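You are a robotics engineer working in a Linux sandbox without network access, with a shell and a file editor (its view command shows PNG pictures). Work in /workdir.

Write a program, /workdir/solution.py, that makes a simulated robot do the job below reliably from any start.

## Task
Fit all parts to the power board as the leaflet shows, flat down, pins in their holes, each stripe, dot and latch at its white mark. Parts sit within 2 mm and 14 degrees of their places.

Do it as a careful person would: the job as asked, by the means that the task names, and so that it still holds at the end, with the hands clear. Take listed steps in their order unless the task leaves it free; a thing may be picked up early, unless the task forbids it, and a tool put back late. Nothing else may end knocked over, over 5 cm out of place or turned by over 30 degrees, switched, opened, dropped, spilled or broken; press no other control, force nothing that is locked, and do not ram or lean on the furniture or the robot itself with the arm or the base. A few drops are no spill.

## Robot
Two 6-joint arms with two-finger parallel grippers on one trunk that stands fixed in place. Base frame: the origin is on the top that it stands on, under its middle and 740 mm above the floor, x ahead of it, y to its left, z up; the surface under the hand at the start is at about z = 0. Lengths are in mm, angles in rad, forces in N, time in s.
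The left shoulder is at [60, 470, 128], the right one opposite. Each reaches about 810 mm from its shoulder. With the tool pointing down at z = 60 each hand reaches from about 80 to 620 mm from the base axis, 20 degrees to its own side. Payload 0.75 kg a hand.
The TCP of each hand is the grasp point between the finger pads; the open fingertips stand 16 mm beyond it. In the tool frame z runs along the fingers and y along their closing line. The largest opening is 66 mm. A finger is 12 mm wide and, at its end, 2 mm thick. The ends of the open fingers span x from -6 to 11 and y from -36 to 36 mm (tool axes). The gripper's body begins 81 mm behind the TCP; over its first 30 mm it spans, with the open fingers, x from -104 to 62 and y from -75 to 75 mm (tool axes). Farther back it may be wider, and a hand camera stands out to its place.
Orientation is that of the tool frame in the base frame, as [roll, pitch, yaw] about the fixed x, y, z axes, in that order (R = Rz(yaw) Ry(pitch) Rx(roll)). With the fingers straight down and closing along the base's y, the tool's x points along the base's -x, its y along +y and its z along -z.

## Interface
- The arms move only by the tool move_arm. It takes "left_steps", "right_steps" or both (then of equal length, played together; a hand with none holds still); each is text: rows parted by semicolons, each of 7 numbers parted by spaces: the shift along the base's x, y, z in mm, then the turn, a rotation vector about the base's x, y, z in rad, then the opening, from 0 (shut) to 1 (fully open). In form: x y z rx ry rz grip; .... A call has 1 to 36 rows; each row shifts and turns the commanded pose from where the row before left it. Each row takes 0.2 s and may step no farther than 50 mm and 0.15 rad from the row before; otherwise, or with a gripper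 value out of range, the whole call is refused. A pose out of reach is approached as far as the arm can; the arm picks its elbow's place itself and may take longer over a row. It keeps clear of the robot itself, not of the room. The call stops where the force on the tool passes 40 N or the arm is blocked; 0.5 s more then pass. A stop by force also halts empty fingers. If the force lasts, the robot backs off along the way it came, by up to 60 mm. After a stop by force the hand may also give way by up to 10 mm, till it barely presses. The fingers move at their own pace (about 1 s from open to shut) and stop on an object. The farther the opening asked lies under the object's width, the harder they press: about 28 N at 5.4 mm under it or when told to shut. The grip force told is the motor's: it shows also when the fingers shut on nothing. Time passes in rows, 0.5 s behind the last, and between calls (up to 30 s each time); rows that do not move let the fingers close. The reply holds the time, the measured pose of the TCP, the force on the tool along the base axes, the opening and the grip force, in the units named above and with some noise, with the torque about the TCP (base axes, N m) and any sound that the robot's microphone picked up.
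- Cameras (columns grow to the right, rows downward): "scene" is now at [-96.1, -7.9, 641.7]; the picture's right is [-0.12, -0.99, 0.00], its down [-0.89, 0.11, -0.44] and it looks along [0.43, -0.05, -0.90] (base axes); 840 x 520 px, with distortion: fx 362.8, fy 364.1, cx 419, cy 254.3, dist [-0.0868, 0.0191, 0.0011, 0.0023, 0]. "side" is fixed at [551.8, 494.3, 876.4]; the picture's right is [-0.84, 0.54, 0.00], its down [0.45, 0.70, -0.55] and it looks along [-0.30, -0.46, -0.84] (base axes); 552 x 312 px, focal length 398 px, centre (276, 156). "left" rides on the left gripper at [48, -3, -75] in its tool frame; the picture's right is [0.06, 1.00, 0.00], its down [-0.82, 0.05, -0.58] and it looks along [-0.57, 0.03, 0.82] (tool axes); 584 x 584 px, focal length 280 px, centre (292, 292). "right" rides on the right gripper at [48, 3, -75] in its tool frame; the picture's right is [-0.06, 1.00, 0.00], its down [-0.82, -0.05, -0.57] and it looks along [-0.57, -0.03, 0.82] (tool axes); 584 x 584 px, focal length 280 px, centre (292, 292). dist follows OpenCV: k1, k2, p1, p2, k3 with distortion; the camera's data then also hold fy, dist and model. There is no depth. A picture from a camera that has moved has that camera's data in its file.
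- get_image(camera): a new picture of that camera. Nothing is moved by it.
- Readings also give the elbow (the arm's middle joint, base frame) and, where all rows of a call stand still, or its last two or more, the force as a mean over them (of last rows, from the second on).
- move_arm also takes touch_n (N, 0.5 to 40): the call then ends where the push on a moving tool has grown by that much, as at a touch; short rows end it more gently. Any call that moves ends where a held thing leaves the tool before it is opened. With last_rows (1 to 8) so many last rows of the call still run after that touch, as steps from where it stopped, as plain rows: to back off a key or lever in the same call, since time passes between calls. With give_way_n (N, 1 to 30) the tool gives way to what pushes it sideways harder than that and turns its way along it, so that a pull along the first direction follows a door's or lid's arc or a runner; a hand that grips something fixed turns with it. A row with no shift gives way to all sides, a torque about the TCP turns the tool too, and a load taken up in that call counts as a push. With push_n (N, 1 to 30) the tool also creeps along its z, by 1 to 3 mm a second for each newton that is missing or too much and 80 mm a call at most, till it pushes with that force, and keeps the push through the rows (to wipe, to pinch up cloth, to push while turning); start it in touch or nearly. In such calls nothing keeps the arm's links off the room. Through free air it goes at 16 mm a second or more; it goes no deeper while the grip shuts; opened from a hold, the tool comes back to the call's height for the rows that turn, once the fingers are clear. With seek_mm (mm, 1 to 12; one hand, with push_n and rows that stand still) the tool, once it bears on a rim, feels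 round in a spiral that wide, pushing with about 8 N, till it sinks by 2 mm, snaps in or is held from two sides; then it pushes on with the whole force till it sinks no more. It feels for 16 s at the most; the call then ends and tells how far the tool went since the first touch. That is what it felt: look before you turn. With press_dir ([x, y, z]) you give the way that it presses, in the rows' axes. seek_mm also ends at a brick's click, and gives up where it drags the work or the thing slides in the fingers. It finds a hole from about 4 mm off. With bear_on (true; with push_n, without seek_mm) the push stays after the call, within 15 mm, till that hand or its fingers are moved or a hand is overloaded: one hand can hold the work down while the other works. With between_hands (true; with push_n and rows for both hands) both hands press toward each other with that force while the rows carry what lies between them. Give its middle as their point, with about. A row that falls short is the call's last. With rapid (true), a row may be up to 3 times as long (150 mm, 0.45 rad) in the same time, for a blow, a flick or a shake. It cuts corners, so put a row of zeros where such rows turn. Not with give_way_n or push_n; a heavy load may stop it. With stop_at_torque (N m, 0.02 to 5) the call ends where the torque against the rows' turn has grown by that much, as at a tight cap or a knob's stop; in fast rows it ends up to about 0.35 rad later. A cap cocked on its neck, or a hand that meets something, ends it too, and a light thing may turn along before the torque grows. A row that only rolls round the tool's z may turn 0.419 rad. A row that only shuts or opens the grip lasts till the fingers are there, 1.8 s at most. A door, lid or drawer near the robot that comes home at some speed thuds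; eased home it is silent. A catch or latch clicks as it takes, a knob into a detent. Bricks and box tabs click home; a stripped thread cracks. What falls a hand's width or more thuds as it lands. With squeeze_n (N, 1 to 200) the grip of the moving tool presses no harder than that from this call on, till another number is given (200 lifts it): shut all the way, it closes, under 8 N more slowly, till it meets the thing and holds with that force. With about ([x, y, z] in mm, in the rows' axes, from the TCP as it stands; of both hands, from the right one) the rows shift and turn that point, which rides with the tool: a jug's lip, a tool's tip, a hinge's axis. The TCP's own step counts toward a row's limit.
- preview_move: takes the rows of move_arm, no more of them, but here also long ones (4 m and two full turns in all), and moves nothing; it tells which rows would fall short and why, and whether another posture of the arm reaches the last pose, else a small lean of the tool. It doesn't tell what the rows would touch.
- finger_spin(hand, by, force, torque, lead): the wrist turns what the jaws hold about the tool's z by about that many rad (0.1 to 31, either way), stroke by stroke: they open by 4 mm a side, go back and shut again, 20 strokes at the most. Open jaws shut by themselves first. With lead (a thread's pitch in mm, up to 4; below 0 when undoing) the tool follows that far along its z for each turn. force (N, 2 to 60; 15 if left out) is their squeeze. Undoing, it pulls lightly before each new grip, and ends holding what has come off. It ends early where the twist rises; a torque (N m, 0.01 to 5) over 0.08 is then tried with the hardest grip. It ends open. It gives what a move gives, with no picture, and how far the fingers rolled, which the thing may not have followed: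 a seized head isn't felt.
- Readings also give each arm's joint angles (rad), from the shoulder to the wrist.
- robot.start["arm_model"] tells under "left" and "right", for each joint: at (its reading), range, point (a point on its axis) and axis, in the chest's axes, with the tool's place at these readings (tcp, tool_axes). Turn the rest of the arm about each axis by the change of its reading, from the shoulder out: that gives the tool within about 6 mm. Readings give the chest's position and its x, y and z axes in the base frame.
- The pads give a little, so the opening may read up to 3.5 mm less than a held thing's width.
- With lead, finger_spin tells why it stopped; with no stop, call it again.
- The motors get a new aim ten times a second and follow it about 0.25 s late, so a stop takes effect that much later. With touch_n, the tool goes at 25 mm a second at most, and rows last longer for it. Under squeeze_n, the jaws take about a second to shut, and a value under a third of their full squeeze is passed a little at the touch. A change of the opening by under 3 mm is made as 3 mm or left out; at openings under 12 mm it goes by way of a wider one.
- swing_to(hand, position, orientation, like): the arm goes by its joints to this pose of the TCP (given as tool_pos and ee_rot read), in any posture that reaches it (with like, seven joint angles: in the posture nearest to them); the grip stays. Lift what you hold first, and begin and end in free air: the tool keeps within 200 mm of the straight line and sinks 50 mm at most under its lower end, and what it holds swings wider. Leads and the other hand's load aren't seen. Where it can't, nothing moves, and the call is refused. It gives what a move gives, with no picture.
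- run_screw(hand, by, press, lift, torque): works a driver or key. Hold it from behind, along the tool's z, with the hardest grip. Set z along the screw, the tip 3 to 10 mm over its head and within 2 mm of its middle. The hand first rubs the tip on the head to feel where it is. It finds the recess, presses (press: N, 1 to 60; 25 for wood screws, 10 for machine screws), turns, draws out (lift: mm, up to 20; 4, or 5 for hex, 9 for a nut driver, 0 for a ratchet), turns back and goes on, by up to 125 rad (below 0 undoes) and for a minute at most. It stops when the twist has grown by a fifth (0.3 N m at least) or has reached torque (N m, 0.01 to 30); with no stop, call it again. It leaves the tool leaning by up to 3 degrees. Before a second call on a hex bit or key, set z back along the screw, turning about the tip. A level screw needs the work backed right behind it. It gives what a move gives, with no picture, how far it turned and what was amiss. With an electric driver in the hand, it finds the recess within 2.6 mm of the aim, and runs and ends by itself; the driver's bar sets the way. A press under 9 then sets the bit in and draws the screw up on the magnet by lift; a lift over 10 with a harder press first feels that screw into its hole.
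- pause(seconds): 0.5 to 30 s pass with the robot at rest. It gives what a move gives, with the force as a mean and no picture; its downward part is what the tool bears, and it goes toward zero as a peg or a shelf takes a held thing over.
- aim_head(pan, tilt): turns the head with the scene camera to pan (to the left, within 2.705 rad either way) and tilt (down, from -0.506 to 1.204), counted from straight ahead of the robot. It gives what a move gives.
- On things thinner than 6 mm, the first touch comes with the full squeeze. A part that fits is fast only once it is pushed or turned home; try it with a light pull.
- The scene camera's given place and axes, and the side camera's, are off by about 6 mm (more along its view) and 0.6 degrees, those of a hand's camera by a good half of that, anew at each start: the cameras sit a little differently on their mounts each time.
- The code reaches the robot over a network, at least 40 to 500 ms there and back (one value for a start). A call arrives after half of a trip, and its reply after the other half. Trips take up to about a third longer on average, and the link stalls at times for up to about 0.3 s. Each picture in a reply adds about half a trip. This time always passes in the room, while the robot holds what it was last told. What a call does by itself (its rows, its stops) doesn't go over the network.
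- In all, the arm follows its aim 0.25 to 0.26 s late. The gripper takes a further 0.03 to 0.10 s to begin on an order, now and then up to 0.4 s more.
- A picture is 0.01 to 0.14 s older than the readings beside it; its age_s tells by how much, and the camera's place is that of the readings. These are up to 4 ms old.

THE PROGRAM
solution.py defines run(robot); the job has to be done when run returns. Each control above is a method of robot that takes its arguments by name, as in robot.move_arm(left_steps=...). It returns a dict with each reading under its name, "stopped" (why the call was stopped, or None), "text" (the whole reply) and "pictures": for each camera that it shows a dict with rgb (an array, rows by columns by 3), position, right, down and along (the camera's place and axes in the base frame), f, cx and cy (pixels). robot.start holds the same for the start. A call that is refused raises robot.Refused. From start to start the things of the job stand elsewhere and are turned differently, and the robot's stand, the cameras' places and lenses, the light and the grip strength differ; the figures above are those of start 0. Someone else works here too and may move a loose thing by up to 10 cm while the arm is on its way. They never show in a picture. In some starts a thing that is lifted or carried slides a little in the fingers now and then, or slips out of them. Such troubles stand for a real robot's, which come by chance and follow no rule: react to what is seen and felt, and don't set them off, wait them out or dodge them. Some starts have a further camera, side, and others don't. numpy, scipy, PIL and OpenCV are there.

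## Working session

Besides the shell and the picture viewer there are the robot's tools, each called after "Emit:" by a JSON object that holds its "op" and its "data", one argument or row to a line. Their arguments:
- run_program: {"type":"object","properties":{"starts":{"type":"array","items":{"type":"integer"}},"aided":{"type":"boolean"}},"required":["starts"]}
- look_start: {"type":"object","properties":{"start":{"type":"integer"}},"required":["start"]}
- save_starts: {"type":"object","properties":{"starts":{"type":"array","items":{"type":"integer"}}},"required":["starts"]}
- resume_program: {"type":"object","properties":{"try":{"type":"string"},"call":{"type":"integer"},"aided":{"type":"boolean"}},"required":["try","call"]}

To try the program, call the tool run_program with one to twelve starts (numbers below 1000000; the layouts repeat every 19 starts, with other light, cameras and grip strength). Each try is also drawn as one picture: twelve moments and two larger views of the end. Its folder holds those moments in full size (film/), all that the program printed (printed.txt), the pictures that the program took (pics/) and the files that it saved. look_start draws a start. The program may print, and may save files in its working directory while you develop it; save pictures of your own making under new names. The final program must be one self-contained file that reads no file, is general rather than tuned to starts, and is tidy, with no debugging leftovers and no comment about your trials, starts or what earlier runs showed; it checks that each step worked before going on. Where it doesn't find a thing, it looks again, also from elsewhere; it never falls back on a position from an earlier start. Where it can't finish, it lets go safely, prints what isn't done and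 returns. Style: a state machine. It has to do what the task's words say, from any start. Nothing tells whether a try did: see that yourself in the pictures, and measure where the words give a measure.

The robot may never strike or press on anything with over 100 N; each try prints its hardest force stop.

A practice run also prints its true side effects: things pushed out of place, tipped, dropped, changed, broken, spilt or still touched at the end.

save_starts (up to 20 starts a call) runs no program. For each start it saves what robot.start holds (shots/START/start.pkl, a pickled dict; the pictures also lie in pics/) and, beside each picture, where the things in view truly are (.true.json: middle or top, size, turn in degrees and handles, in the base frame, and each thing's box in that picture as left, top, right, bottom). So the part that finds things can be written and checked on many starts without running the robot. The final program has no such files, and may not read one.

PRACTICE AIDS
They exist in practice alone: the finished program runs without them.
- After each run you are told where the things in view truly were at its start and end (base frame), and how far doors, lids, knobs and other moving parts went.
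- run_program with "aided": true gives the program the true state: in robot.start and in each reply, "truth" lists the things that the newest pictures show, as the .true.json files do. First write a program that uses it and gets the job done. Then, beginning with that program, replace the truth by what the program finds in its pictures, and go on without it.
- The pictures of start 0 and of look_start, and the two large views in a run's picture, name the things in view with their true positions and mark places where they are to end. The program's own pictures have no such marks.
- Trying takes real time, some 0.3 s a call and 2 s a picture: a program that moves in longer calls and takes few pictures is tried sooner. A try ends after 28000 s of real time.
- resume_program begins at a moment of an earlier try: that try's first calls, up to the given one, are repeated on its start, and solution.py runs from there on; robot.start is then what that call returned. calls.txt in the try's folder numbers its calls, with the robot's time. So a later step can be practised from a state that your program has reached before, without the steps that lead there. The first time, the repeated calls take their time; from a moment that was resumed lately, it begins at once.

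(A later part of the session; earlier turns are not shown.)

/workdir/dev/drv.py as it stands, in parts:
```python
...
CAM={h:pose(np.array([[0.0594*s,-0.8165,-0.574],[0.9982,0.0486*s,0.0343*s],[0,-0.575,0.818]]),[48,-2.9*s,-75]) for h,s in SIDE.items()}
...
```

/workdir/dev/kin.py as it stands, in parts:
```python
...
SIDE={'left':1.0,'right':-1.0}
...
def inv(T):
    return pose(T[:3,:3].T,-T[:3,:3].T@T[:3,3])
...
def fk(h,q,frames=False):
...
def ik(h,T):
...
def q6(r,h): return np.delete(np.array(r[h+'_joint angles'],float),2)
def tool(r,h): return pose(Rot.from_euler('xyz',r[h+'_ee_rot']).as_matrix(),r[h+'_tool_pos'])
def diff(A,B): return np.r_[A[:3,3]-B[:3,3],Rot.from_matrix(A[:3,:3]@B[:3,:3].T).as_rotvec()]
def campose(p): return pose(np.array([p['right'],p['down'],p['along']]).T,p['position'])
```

View /workdir/tmp/a.png

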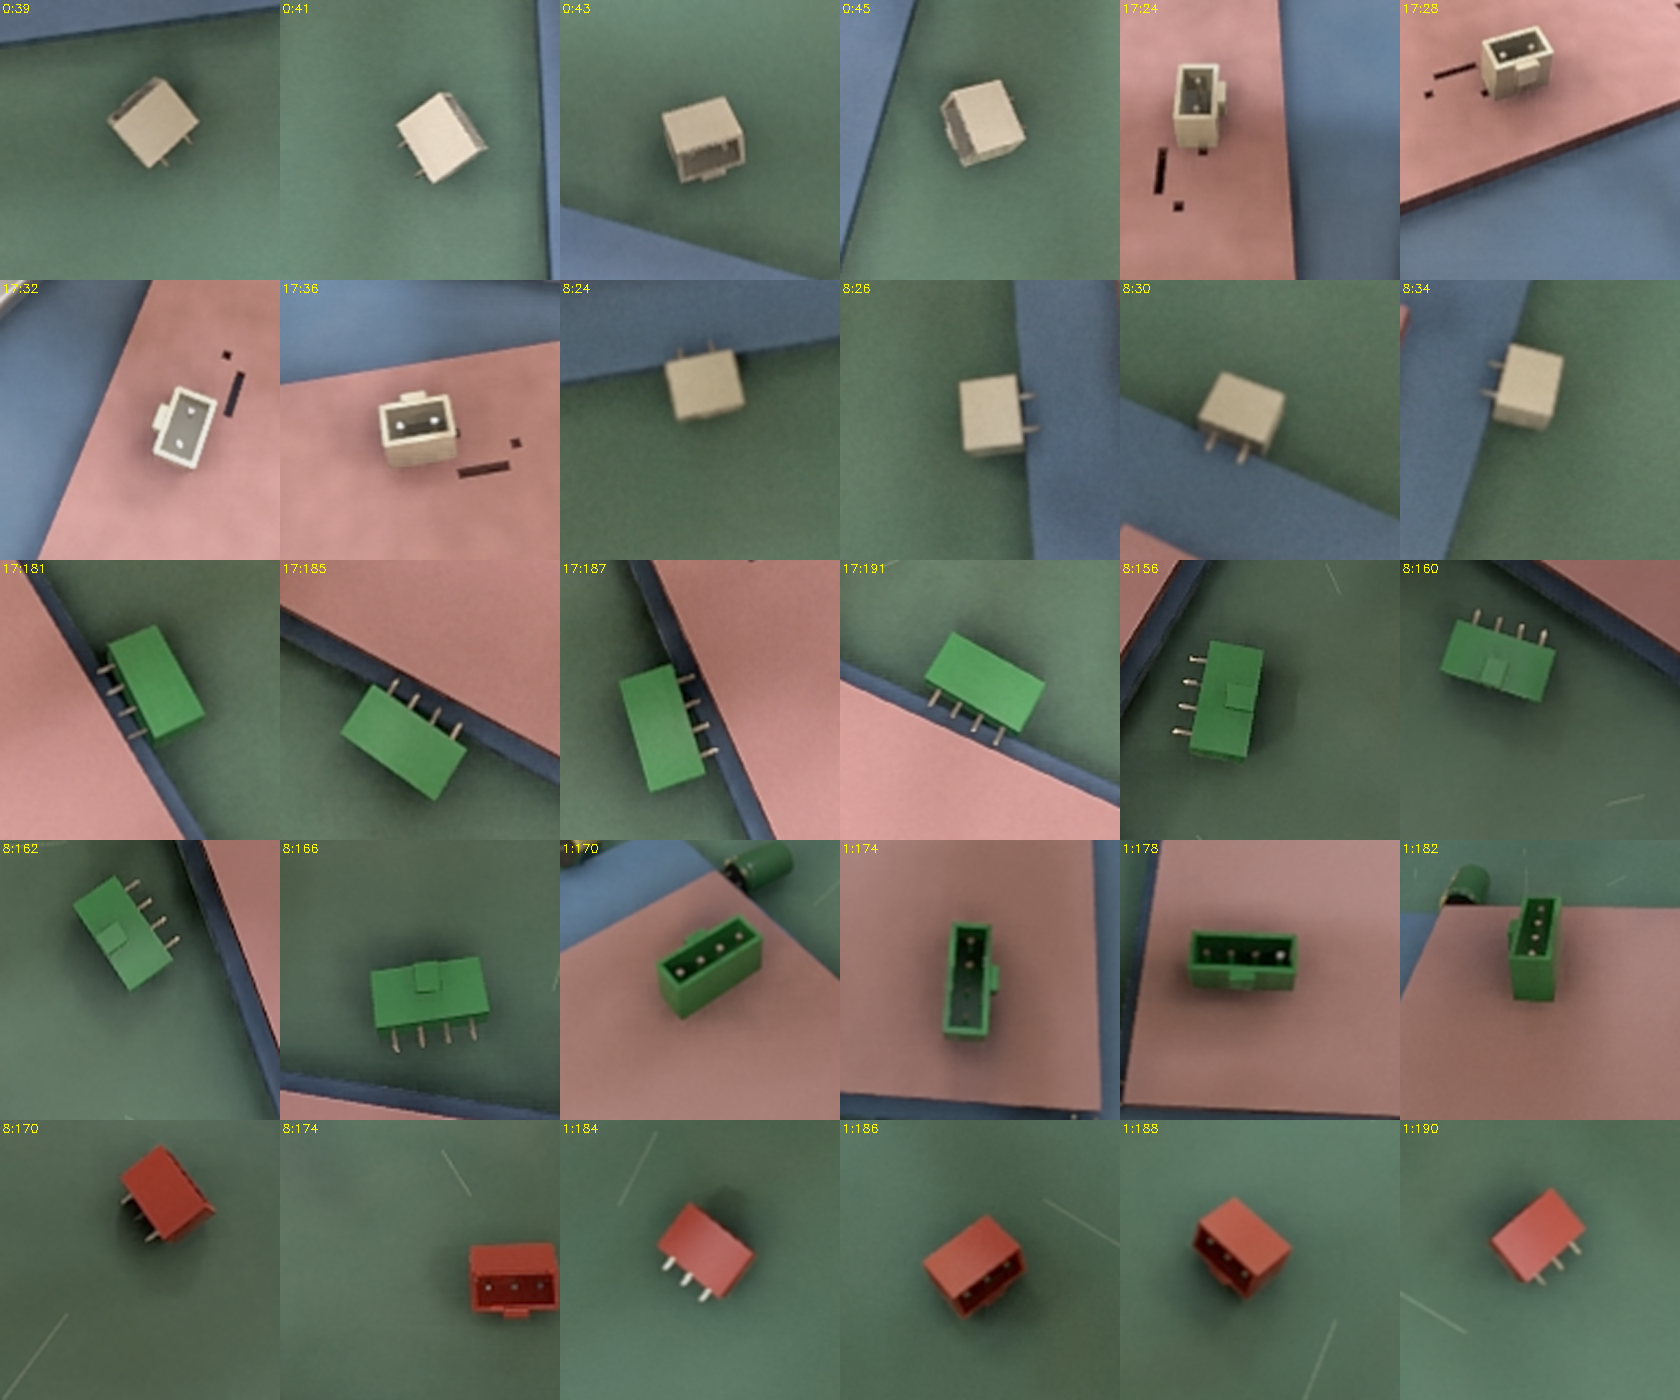

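View /workdir/tmp/b.png

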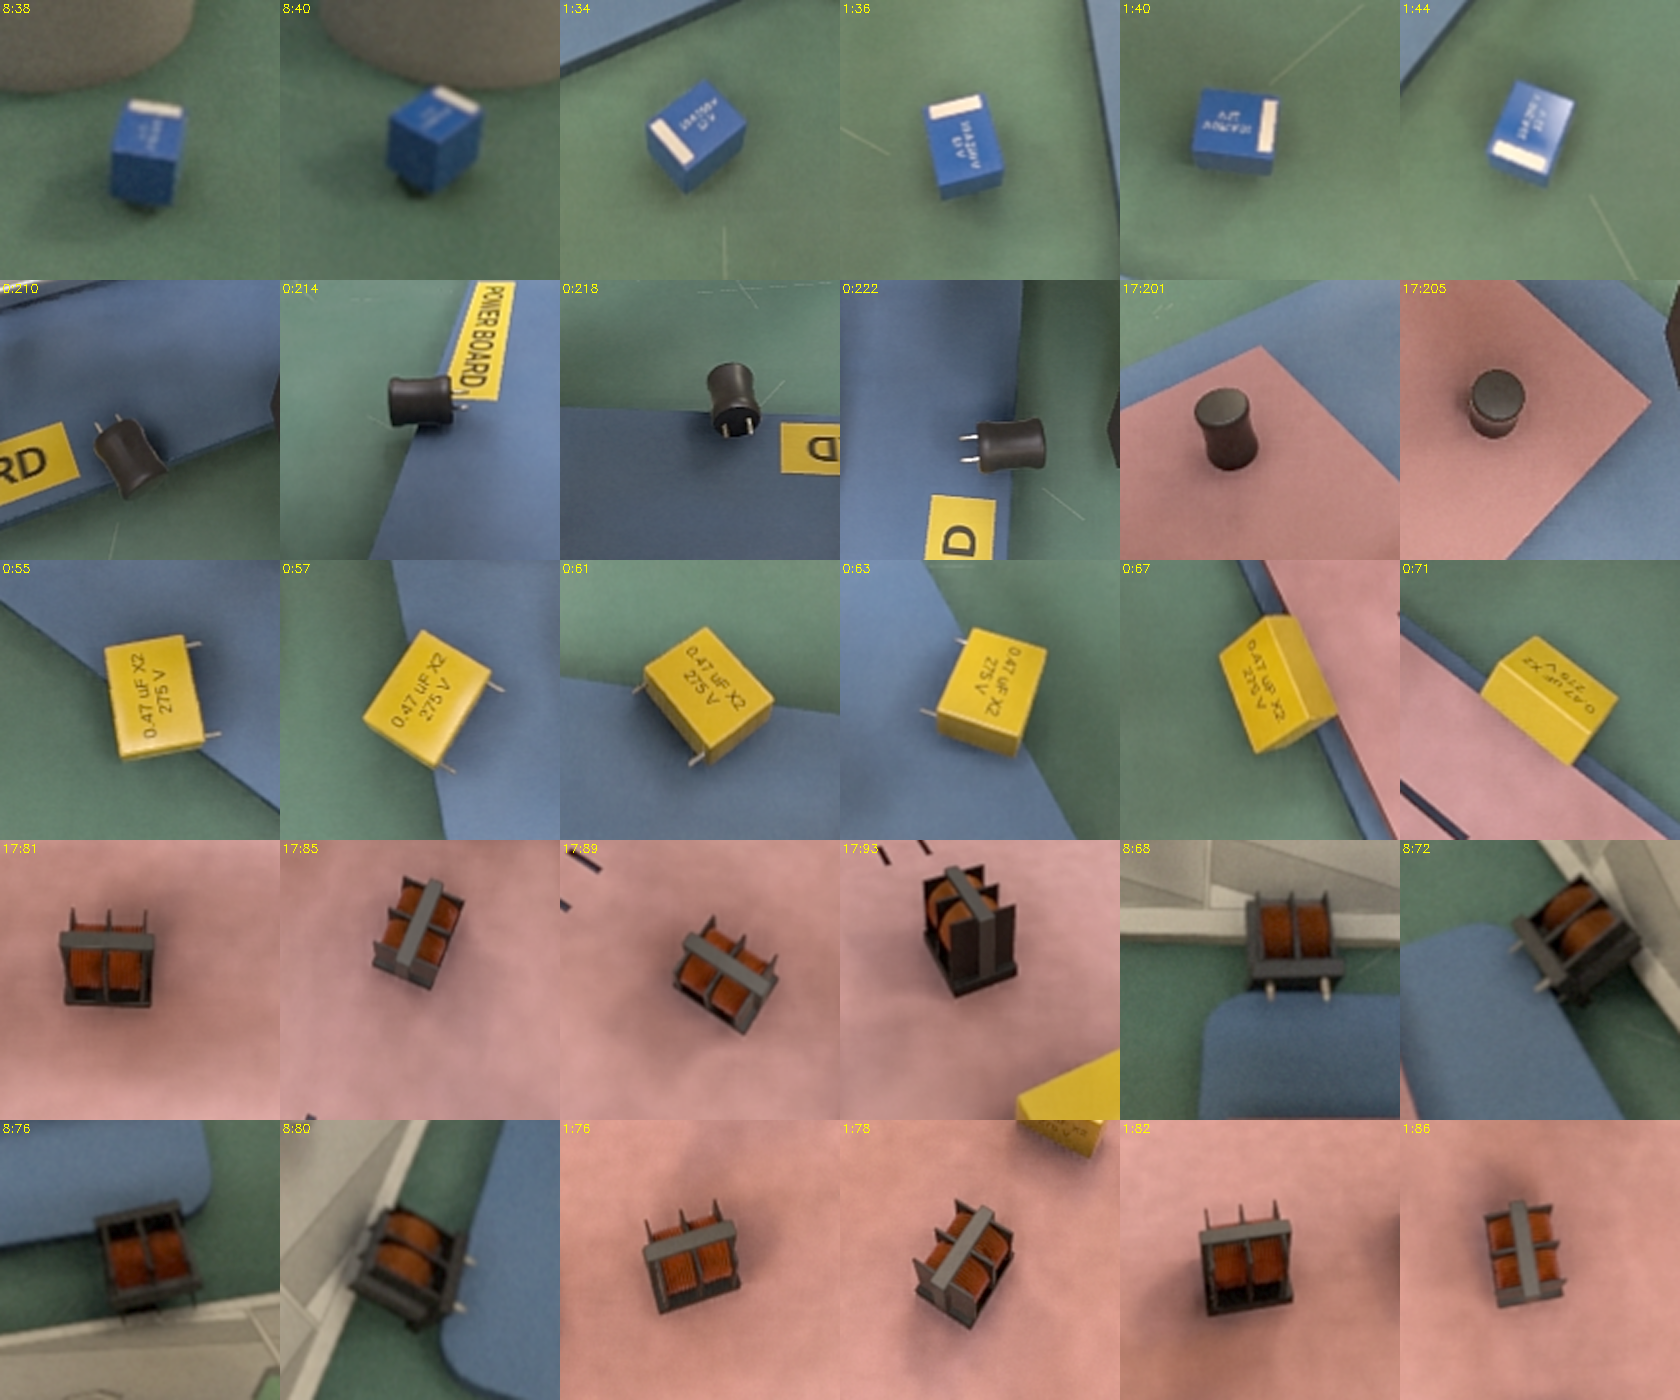

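View /workdir/tmp/c.png

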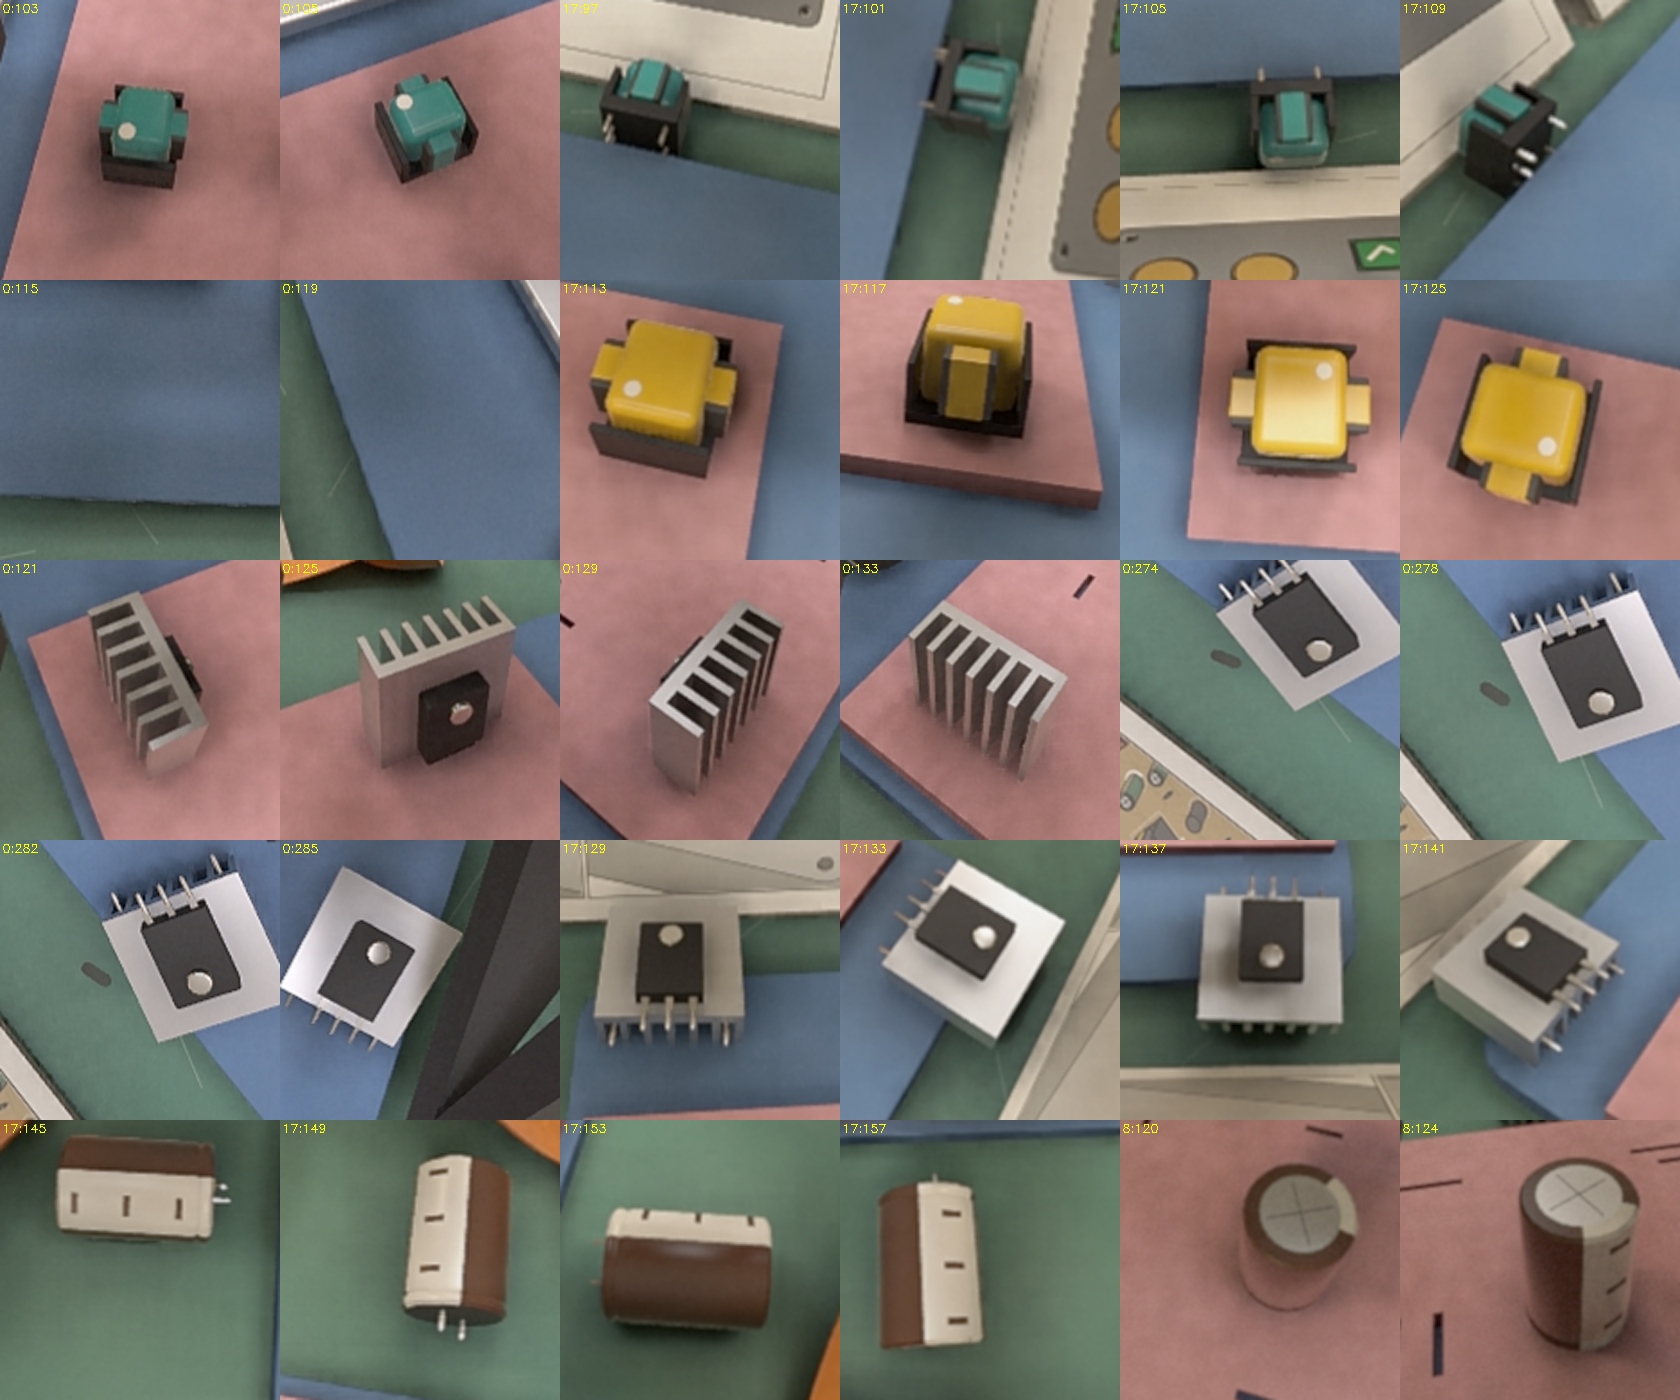

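```bash
cd /workdir/dev; export PYTHONPATH=.:$PYTHONPATH; python3 -c "
from drv import *
for s in (0,3,7,12):
    st=pickle.load(open(f'../shots/{s}/start.pkl','rb'))
    for c,p in st['pictures'].items(): print(s,c,{k:(v if k!='rgb' else v.shape) for k,v in p.items()})
print(st.keys())
print(st['text'])
L=pickle.load(open('../runs/007_start1/log.pkl','rb'))
n=0
for e in L:
    if e[0]=='pic' and e[1]!='scene':
        h=e[1]; r=e[3]; q=q6(r,h); T=tool(r,h); qq=ik(h,T)[0]; qc=ik(h,campose(e[2])@inv(CAM[h]))[0]
        print(q/0.001534,(qq-q)*1000,(qc-q)*1000,e[2].get('age_s')); n+=1
        if n>12: break
print(e[3]['text'])
"
```

```text
0 scene {'position': array([-96.1,  -7.9, 641.7]), 'right': array([-0.122, -0.993,  0.   ]), 'down': array([-0.893,  0.11 , -0.437]), 'along': array([ 0.434, -0.053, -0.899]), 'f': 362.8, 'cx': 419.0, 'cy': 254.3, 'fy': 364.1, 'dist': array([-0.087,  0.019,  0.001,  0.002,  0.   ]), 'model': 'radial', 'age_s': 0.037, 'rgb': (520, 840, 3)}
0 right {'position': array([224.9, -96.7, 346.5]), 'right': array([ 0.056,  0.998, -0.009]), 'down': array([ 0.82 , -0.041,  0.571]), 'along': array([ 0.569, -0.04 , -0.821]), 'f': 279.6, 'cx': 292.0, 'cy': 292.0, 'age_s': 0.028, 'rgb': (584, 584, 3)}
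0 left {'position': array([273.2, 147.2, 298.2]), 'right': array([-0.062,  0.998,  0.009]), 'down': array([0.821, 0.046, 0.569]), 'along': array([ 0.568,  0.043, -0.822]), 'f': 279.6, 'cx': 292.0, 'cy': 292.0, 'age_s': 0.047, 'rgb': (584, 584, 3)}
0 side {'position': array([551.8, 494.3, 876.4]), 'right': array([-0.841,  0.541,  0.   ]), 'down': array([ 0.453,  0.705, -0.546]), 'along': array([-0.295, -0.46 , -0.838]), 'f': 397.8, 'cx': 276.0, 'cy': 156.0, 'age_s': 0.116, 'rgb': (312, 552, 3)}
3 scene {'position': array([-102.1,   -3.4,  636.7]), 'right': array([-0.057, -0.998,  0.   ]), 'down': array([-0.93 ,  0.053, -0.362]), 'along': array([ 0.362, -0.021, -0.932]), 'f': 368.2, 'cx': 419.0, 'cy': 254.3, 'fy': 369.5, 'dist': array([-0.087,  0.019,  0.001,  0.002,  0.   ]), 'model': 'radial', 'age_s': 0.042, 'rgb': (520, 840, 3)}
3 right {'position': array([ 288.9, -105.6,  296.6]), 'right': array([ 0.06 ,  0.998, -0.011]), 'down': array([ 0.819, -0.043,  0.572]), 'along': array([ 0.571, -0.043, -0.82 ]), 'f': 279.6, 'cx': 292.0, 'cy': 292.0, 'age_s': 0.038, 'rgb': (584, 584, 3)}
3 left {'position': array([314.2, 206.1, 298.3]), 'right': array([-0.059,  0.998,  0.009]), 'down': array([0.821, 0.043, 0.569]), 'along': array([ 0.568,  0.041, -0.822]), 'f': 279.6, 'cx': 292.0, 'cy': 292.0, 'age_s': 0.023, 'rgb': (584, 584, 3)}
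3 side {'position': array([ 458.4,  887.4, 1049.6]), 'right': array([-0.957,  0.289,  0.   ]), 'down': array([ 0.217,  0.717, -0.663]), 'along': array([-0.192, -0.634, -0.749]), 'f': 428.6, 'cx': 276.0, 'cy': 156.0, 'age_s': 0.018, 'rgb': (312, 552, 3)}
7 scene {'position': array([-90.2, -18.1, 649. ]), 'right': array([-0.25 , -0.968,  0.   ]), 'down': array([-0.821,  0.212, -0.53 ]), 'along': array([ 0.514, -0.133, -0.848]), 'f': 354.8, 'cx': 419.0, 'cy': 254.3, 'fy': 356.1, 'dist': array([-0.087,  0.019,  0.001,  0.002,  0.   ]), 'model': 'radial', 'age_s': 0.092, 'rgb': (520, 840, 3)}
7 right {'position': array([295.4, -84.1, 296.6]), 'right': array([ 0.057,  0.998, -0.011]), 'down': array([ 0.821, -0.041,  0.57 ]), 'along': array([ 0.569, -0.042, -0.822]), 'f': 279.6, 'cx': 292.0, 'cy': 292.0, 'age_s': 0.105, 'rgb': (584, 584, 3)}
7 left {'position': array([267.3, 158.9, 353.8]), 'right': array([-0.062,  0.998,  0.009]), 'down': array([0.821, 0.045, 0.57 ]), 'along': array([ 0.568,  0.043, -0.822]), 'f': 279.6, 'cx': 292.0, 'cy': 292.0, 'age_s': 0.086, 'rgb': (584, 584, 3)}
7 side {'position': array([ 546.2, 1047.9,  782.2]), 'right': array([-0.959,  0.284,  0.   ]), 'down': array([ 0.158,  0.534, -0.831]), 'along': array([-0.236, -0.796, -0.557]), 'f': 428.6, 'cx': 276.0, 'cy': 156.0, 'age_s': 0.09, 'rgb': (312, 552, 3)}
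12 scene {'position': array([-90.4, -18.6, 649. ]), 'right': array([-0.258, -0.966,  0.   ]), 'down': array([-0.819,  0.219, -0.531]), 'along': array([ 0.513, -0.137, -0.847]), 'f': 411.8, 'cx': 419.0, 'cy': 254.3, 'fy': 413.2, 'dist': array([-0.087,  0.019,  0.001,  0.002,  0.   ]), 'model': 'radial', 'age_s': 0.031, 'rgb': (520, 840, 3)}
12 right {'position': array([ 315.4, -205.1,  297.6]), 'right': array([ 0.058,  0.998, -0.009]), 'down': array([ 0.822, -0.043,  0.568]), 'along': array([ 0.567, -0.041, -0.823]), 'f': 279.6, 'cx': 292.0, 'cy': 292.0, 'age_s': 0.03, 'rgb': (584, 584, 3)}
12 left {'position': array([271.3, 152.3, 298.8]), 'right': array([-0.057,  0.998,  0.007]), 'down': array([0.821, 0.043, 0.569]), 'along': array([ 0.568,  0.039, -0.822]), 'f': 279.6, 'cx': 292.0, 'cy': 292.0, 'age_s': 0.018, 'rgb': (584, 584, 3)}
12 side {'position': array([ 518.7,  761.1, 1131.8]), 'right': array([-0.959,  0.284,  0.   ]), 'down': array([ 0.23 ,  0.776, -0.588]), 'along': array([-0.167, -0.563, -0.809]), 'f': 428.6, 'cx': 276.0, 'cy': 156.0, 'age_s': 0.017, 'rgb': (312, 552, 3)}
dict_keys(['stopped', 'text', 'time_s', 'left_tool_pos', 'left_ee_rot', 'left_wrist_force', 'left_torque', 'left_opening', 'left_grip_force', 'left_joint angles', 'left_elbow', 'right_tool_pos', 'right_ee_rot', 'right_wrist_force', 'right_torque', 'right_opening', 'right_grip_force', 'right_joint angles', 'right_elbow', 'chest position', 'chest axes', 'head pan, tilt', 'pictures', 'arm_model'])
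time_s: 0.0
left_tool_pos: [318.3, 155.4, 223.6]
left_ee_rot: [3.133, -0.007, 3.138]
left_wrist_force: [-0.6, -0.1, -0.3]
left_torque: [0.01, 0.04, -0.02]
left_opening: 66.0
left_grip_force: 0.0
left_joint angles: [0.883, 0.169, 0.0, 1.37, 0.002, 1.613, 0.88]
left_elbow: [129.1, 384.9, 413.9]
right_tool_pos: [362.4, -209.1, 223.0]
right_ee_rot: [-3.135, -0.009, -3.142]
right_wrist_force: [-0.9, 0.8, -0.4]
right_torque: [-0.01, -0.01, 0.04]
right_opening: 66.0
right_grip_force: 0.0
right_joint angles: [0.712, 0.143, 0.0, 1.407, 0.0, 1.604, 0.71]
right_elbow: [136.9, -403.0, 415.9]
chest position: [0.1, 0.0, 128.0]
chest axes: [[1.0, 0.0, 0.0], [0.0, 1.0, 0.0], [0.0, 0.0, 1.0]]
head pan, tilt: [-0.262, 1.011]
[  569.1     219.687  1030.639    80.834   664.276 -1352.673] [-1.127 -0.667  0.962 -0.234 -1.253  0.66 ] [ 0.77   0.896  0.668  0.793  0.46  -0.1  ] 0.03
[ 721.643  427.64   661.017 -210.561 1019.557 -870.274] [-0.6    0.198  0.642  2.101 -0.595  1.162] [ 1.96  -0.63   2.192 -2.558  0.124  4.85 ] 0.039
[ 629.074  523.468  372.881 -159.061 1351.369 -722.295] [ 0.161  2.144 -3.453  0.328  1.501 -0.885] [ 0.593 -3.277  6.135  2.358 -0.07   2.607] 0.036
[ 528.031  480.443  580.183  110.169 1136.897 -483.703] [ 0.689 -0.408  0.332  0.832 -1.109  0.205] [ 0.627 -3.035  4.548  4.803 -2.614  1.52 ] 0.043
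[ 741.851  462.842  663.625  -93.22  1110.169   -6.519] [ 0.387 -1.053  0.045  0.232 -0.249  1.544] [ 2.589 -3.256  3.475 -2.999 -0.073  3.594] 0.05
[ 588.005  110.169 1225.554  219.687  506.519  -20.209] [ 0.424  0.729 -0.947 -0.524 -0.351  1.145] [  1.077  -3.95    7.35    4.775 -10.216  -0.514] 0.026
[ 771.186  108.214 1183.181 -116.037  557.366  663.625] [ 1.006 -0.172  1.622 -2.562 -1.244  0.883] [ 3.471 -0.833  1.006 -6.314  0.946  6.635] 0.046
[790.743 401.565 690.352 -58.018 790.743 931.551] [ 0.334 -0.205 -1.02  -1.051 -0.773  1.699] [ 1.625 -0.636 -3.102 -0.882  2.732  6.508] 0.043
[ 803.129  404.172  764.668 -143.416  943.286 1251.63 ] [ 0.142 -1.129  1.582 -0.207 -0.52   0.632] [ 0.638 -1.968  3.804 -1.013  1.983  2.452] 0.051
[ 619.948  474.576  616.688  181.226  779.661 1307.04 ] [-0.32   0.345 -0.897 -2.111  0.854  3.731] [-1.002 -2.479  2.256  8.188 -4.53   3.601] 0.026
[ 734.029  -12.386 1390.482   42.373  697.523  650.587] [-0.81  -0.68  -0.715  0.121  0.727 -0.024] [ 1.598 -3.923  2.143  0.165  0.496 -0.042] 0.024
[ 760.104  -14.993 1396.349   -3.259  666.884 1648.631] [-1.448 -0.165 -0.796  0.211  0.125  1.634] [ 1.428 -2.023 -0.579  2.87   1.278  3.23 ] 0.034
[  801.173   -42.373  1407.432  -105.606   668.188 -1174.055] [-0.941  0.405 -1.179  0.481  0.551 -1.115] [ 0.214  0.794  1.74   0.363 -1.997  1.124] 0.043
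time_s: 48.2
left_tool_pos: [188.6, 191.3, 83.8]
left_ee_rot: [-3.126, -0.14, 0.028]
left_wrist_force: [-0.7, -0.9, 3.6]
left_torque: [0.1, 0.08, 0.07]
left_opening: 66.0
left_grip_force: 0.0
left_joint angles: [1.229, -0.065, 0.0, 2.159, -0.162, 1.025, -1.801]
left_elbow: [73.0, 431.8, 430.7]
right_tool_pos: [295.1, -446.9, 337.8]
right_ee_rot: [3.124, 0.241, -3.044]
right_wrist_force: [1.6, -0.1, 0.3]
right_torque: [-0.01, -0.03, -0.02]
right_opening: 66.0
right_grip_force: 0.1
right_joint angles: [0.08, -0.494, 0.0, 1.684, 0.023, 1.712, -0.016]
right_elbow: [-30.0, -477.0, 420.0]
left joints allow a turn about the tool's z of: [1.222, -4.712]
chest position: [-0.1, -0.1, 128.1]
chest axes: [[1.0, 0.0, 0.0], [0.0, 1.0, 0.0], [0.0, 0.0, 1.0]]
head pan, tilt: [-0.337, 0.979]
```

```bash
cd /workdir/dev; export PYTHONPATH=.:$PYTHONPATH; python3 -c "
from drv import *
np.set_printoptions(precision=4)
L=pickle.load(open('../runs/007_start0/log.pkl','rb'))
for e in L:
    if e[0]=='pic' and e[4]=='fingers' and e[1]=='left':
        h=e[1]; r=e[3]; print(r['left_tool_pos'],r['left_ee_rot'],r['left_joint angles'],r['left_elbow'],e[2]['position'],e[2]['along'],e[2]['right'])
L=pickle.load(open('../runs/007_start1/log.pkl','rb'))
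# parked right arm while left moves
A=[]
for e in L[3:100]:
    if e[0]=='move' and e[1]=='left':
        r=e[3]; A.append(np.r_[r['right_tool_pos'],r['right_ee_rot'],q6(r,'right'),r['right_elbow']])
A=np.array(A); print(np.diff(A,axis=0).std(0)/1.414)
for h in SIDE:
  D=np.array([diff(inv(tool(e[3],h))@campose(e[2]),CAM[h]) for e in L if e[0]=='pic' and e[1]==h]); print(h,D.mean(0),D.std(0))
  D=np.array([diff(inv(fk(h,q6(e[3],h)))@campose(e[2]),CAM[h]) for e in L if e[0]=='pic' and e[1]==h]); print(h,D.mean(0),D.std(0))
  D=np.array([diff(fk(h,q6(e[3],h)),tool(e[3],h)) for e in L if e[0]=='pic' and e[1]==h]); print(h,D.mean(0),D.std(0))
"
```

```text
[439.0, 150.9, 117.7] [3.117, 0.581, 3.124] [0.874, 0.288, 0.0, 1.674, -0.59, 0.885, 1.176] [151.1, 361.0, 399.1] [357.9 147.1 154.2] [ 0.9291  0.0391 -0.3678] [-0.0469  0.9988 -0.0122]
[439.1, 151.1, 118.2] [3.117, 0.583, 3.126] [0.874, 0.286, 0.0, 1.674, -0.592, 0.885, 1.178] [151.1, 361.0, 399.1] [358.  147.2 154.6] [ 0.9297  0.0396 -0.3663] [-0.0477  0.9987 -0.0129]
[439.0, 150.8, 118.5] [3.119, 0.585, 3.122] [0.874, 0.284, 0.0, 1.676, -0.592, 0.881, 1.176] [151.1, 361.0, 399.1] [357.9 147.1 155. ] [ 0.9304  0.0361 -0.3649] [-0.0442  0.999  -0.0138]
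[439.1, 151.0, 119.0] [3.12, 0.586, 3.124] [0.874, 0.284, 0.0, 1.676, -0.593, 0.881, 1.178] [151.2, 362.1, 398.9] [358.  147.2 155.5] [ 0.9309  0.0367 -0.3633] [-0.0452  0.9989 -0.0147]
[438.8, 150.8, 119.5] [3.122, 0.585, 3.126] [0.874, 0.283, 0.0, 1.676, -0.59, 0.881, 1.175] [150.0, 361.9, 398.9] [357.6 147.1 155.8] [ 0.93    0.0361 -0.3658] [-0.0454  0.9989 -0.0167]
[438.9, 150.9, 120.2] [3.124, 0.586, 3.128] [0.874, 0.283, 0.0, 1.676, -0.592, 0.881, 1.18] [149.8, 362.0, 400.1] [358.  147.2 156.4] [ 0.9309  0.0378 -0.3633] [-0.0474  0.9988 -0.0177]
[439.0, 151.1, 120.4] [3.126, 0.588, 3.128] [0.874, 0.281, 0.0, 1.677, -0.592, 0.88, 1.18] [149.8, 362.0, 400.1] [358.1 147.5 156.6] [ 0.9313  0.0368 -0.3626] [-0.0467  0.9988 -0.0187]
[0.0532 0.0217 0.0544 0.     0.0004 0.0001 0.     0.0004 0.0003 0.     0.     0.     0.1606 0.0235 0.0996]
left [ 0.0086 -0.0552  0.3096  0.0003  0.0001 -0.0006] [0.555  0.5226 0.6149 0.0014 0.0022 0.0013]
left [-0.0198 -0.1202  0.2981  0.0003 -0.0005 -0.0015] [0.5502 0.5674 0.6653 0.0015 0.0021 0.0017]
left [-0.0164  0.0266 -0.049   0.0003 -0.     -0.0009] [0.274  0.3026 0.2895 0.001  0.0008 0.0012]
right [ 0.0751 -0.0974  1.2773 -0.0001  0.0002  0.0002] [0.5289 0.3667 0.5723 0.0013 0.0017 0.0025]
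right [ 0.0663 -0.0907  1.2449  0.0002 -0.0005  0.0006] [0.5643 0.3852 0.6453 0.0011 0.0017 0.0027]
right [-0.0026  0.0115 -0.0719 -0.      0.      0.0004] [0.2418 0.3056 0.3265 0.0013 0.0011 0.0009]
```

```bash
cd /workdir/dev; export PYTHONPATH=.:$PYTHONPATH; python3 -c "
from drv import *
np.set_printoptions(precision=5)
for h in SIDE:
  A=[]
  for s in range(19):
    st=pickle.load(open(f'../shots/{s}/start.pkl','rb'))
    A.append(inv(tool(st,h))@campose(st['pictures'][h]))
  A=np.array(A); print(A.mean(0)); print(A.std(0))
  R=Rot.from_matrix(A[:,:3,:3]).mean(); print(R.as_euler('ZYX',degrees=True),R.as_euler('xyz',degrees=True),R.as_rotvec())
print(st['pictures']['left']['along'],st['pictures']['left']['position'])
"
```

```text
[[  0.06003  -0.81655  -0.57414  47.98949]
 [  0.99821   0.04926   0.03431  -2.93972]
 [  0.00027  -0.57518   0.81805 -75.18702]
 [  0.        0.        0.        1.     ]]
[[0.00135 0.0005  0.00066 0.68702]
 [0.00009 0.00118 0.00089 0.5273 ]
 [0.0006  0.00069 0.00048 0.58387]
 [0.      0.      0.      0.     ]]
[ 86.55848  -0.01549 -35.11144] [-35.11144  -0.01549  86.55848] [-0.49008 -0.46189  1.45924]
[[ -0.05909  -0.81656  -0.57421  47.96206]
 [  0.99825  -0.04806  -0.03437   2.76604]
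 [  0.00045  -0.57523   0.81798 -74.2612 ]
 [  0.        0.        0.        1.     ]]
[[0.00143 0.00057 0.00085 0.40321]
 [0.00008 0.0013  0.00095 0.44833]
 [0.00074 0.00083 0.00059 0.46473]
 [0.      0.      0.      0.     ]]
[ 93.38738  -0.02639 -35.11643] [-35.11643  -0.02639  93.38738] [-0.46897 -0.49827  1.57355]
[ 0.5682  0.0414 -0.8219] [280.2 135.  295.8]
```

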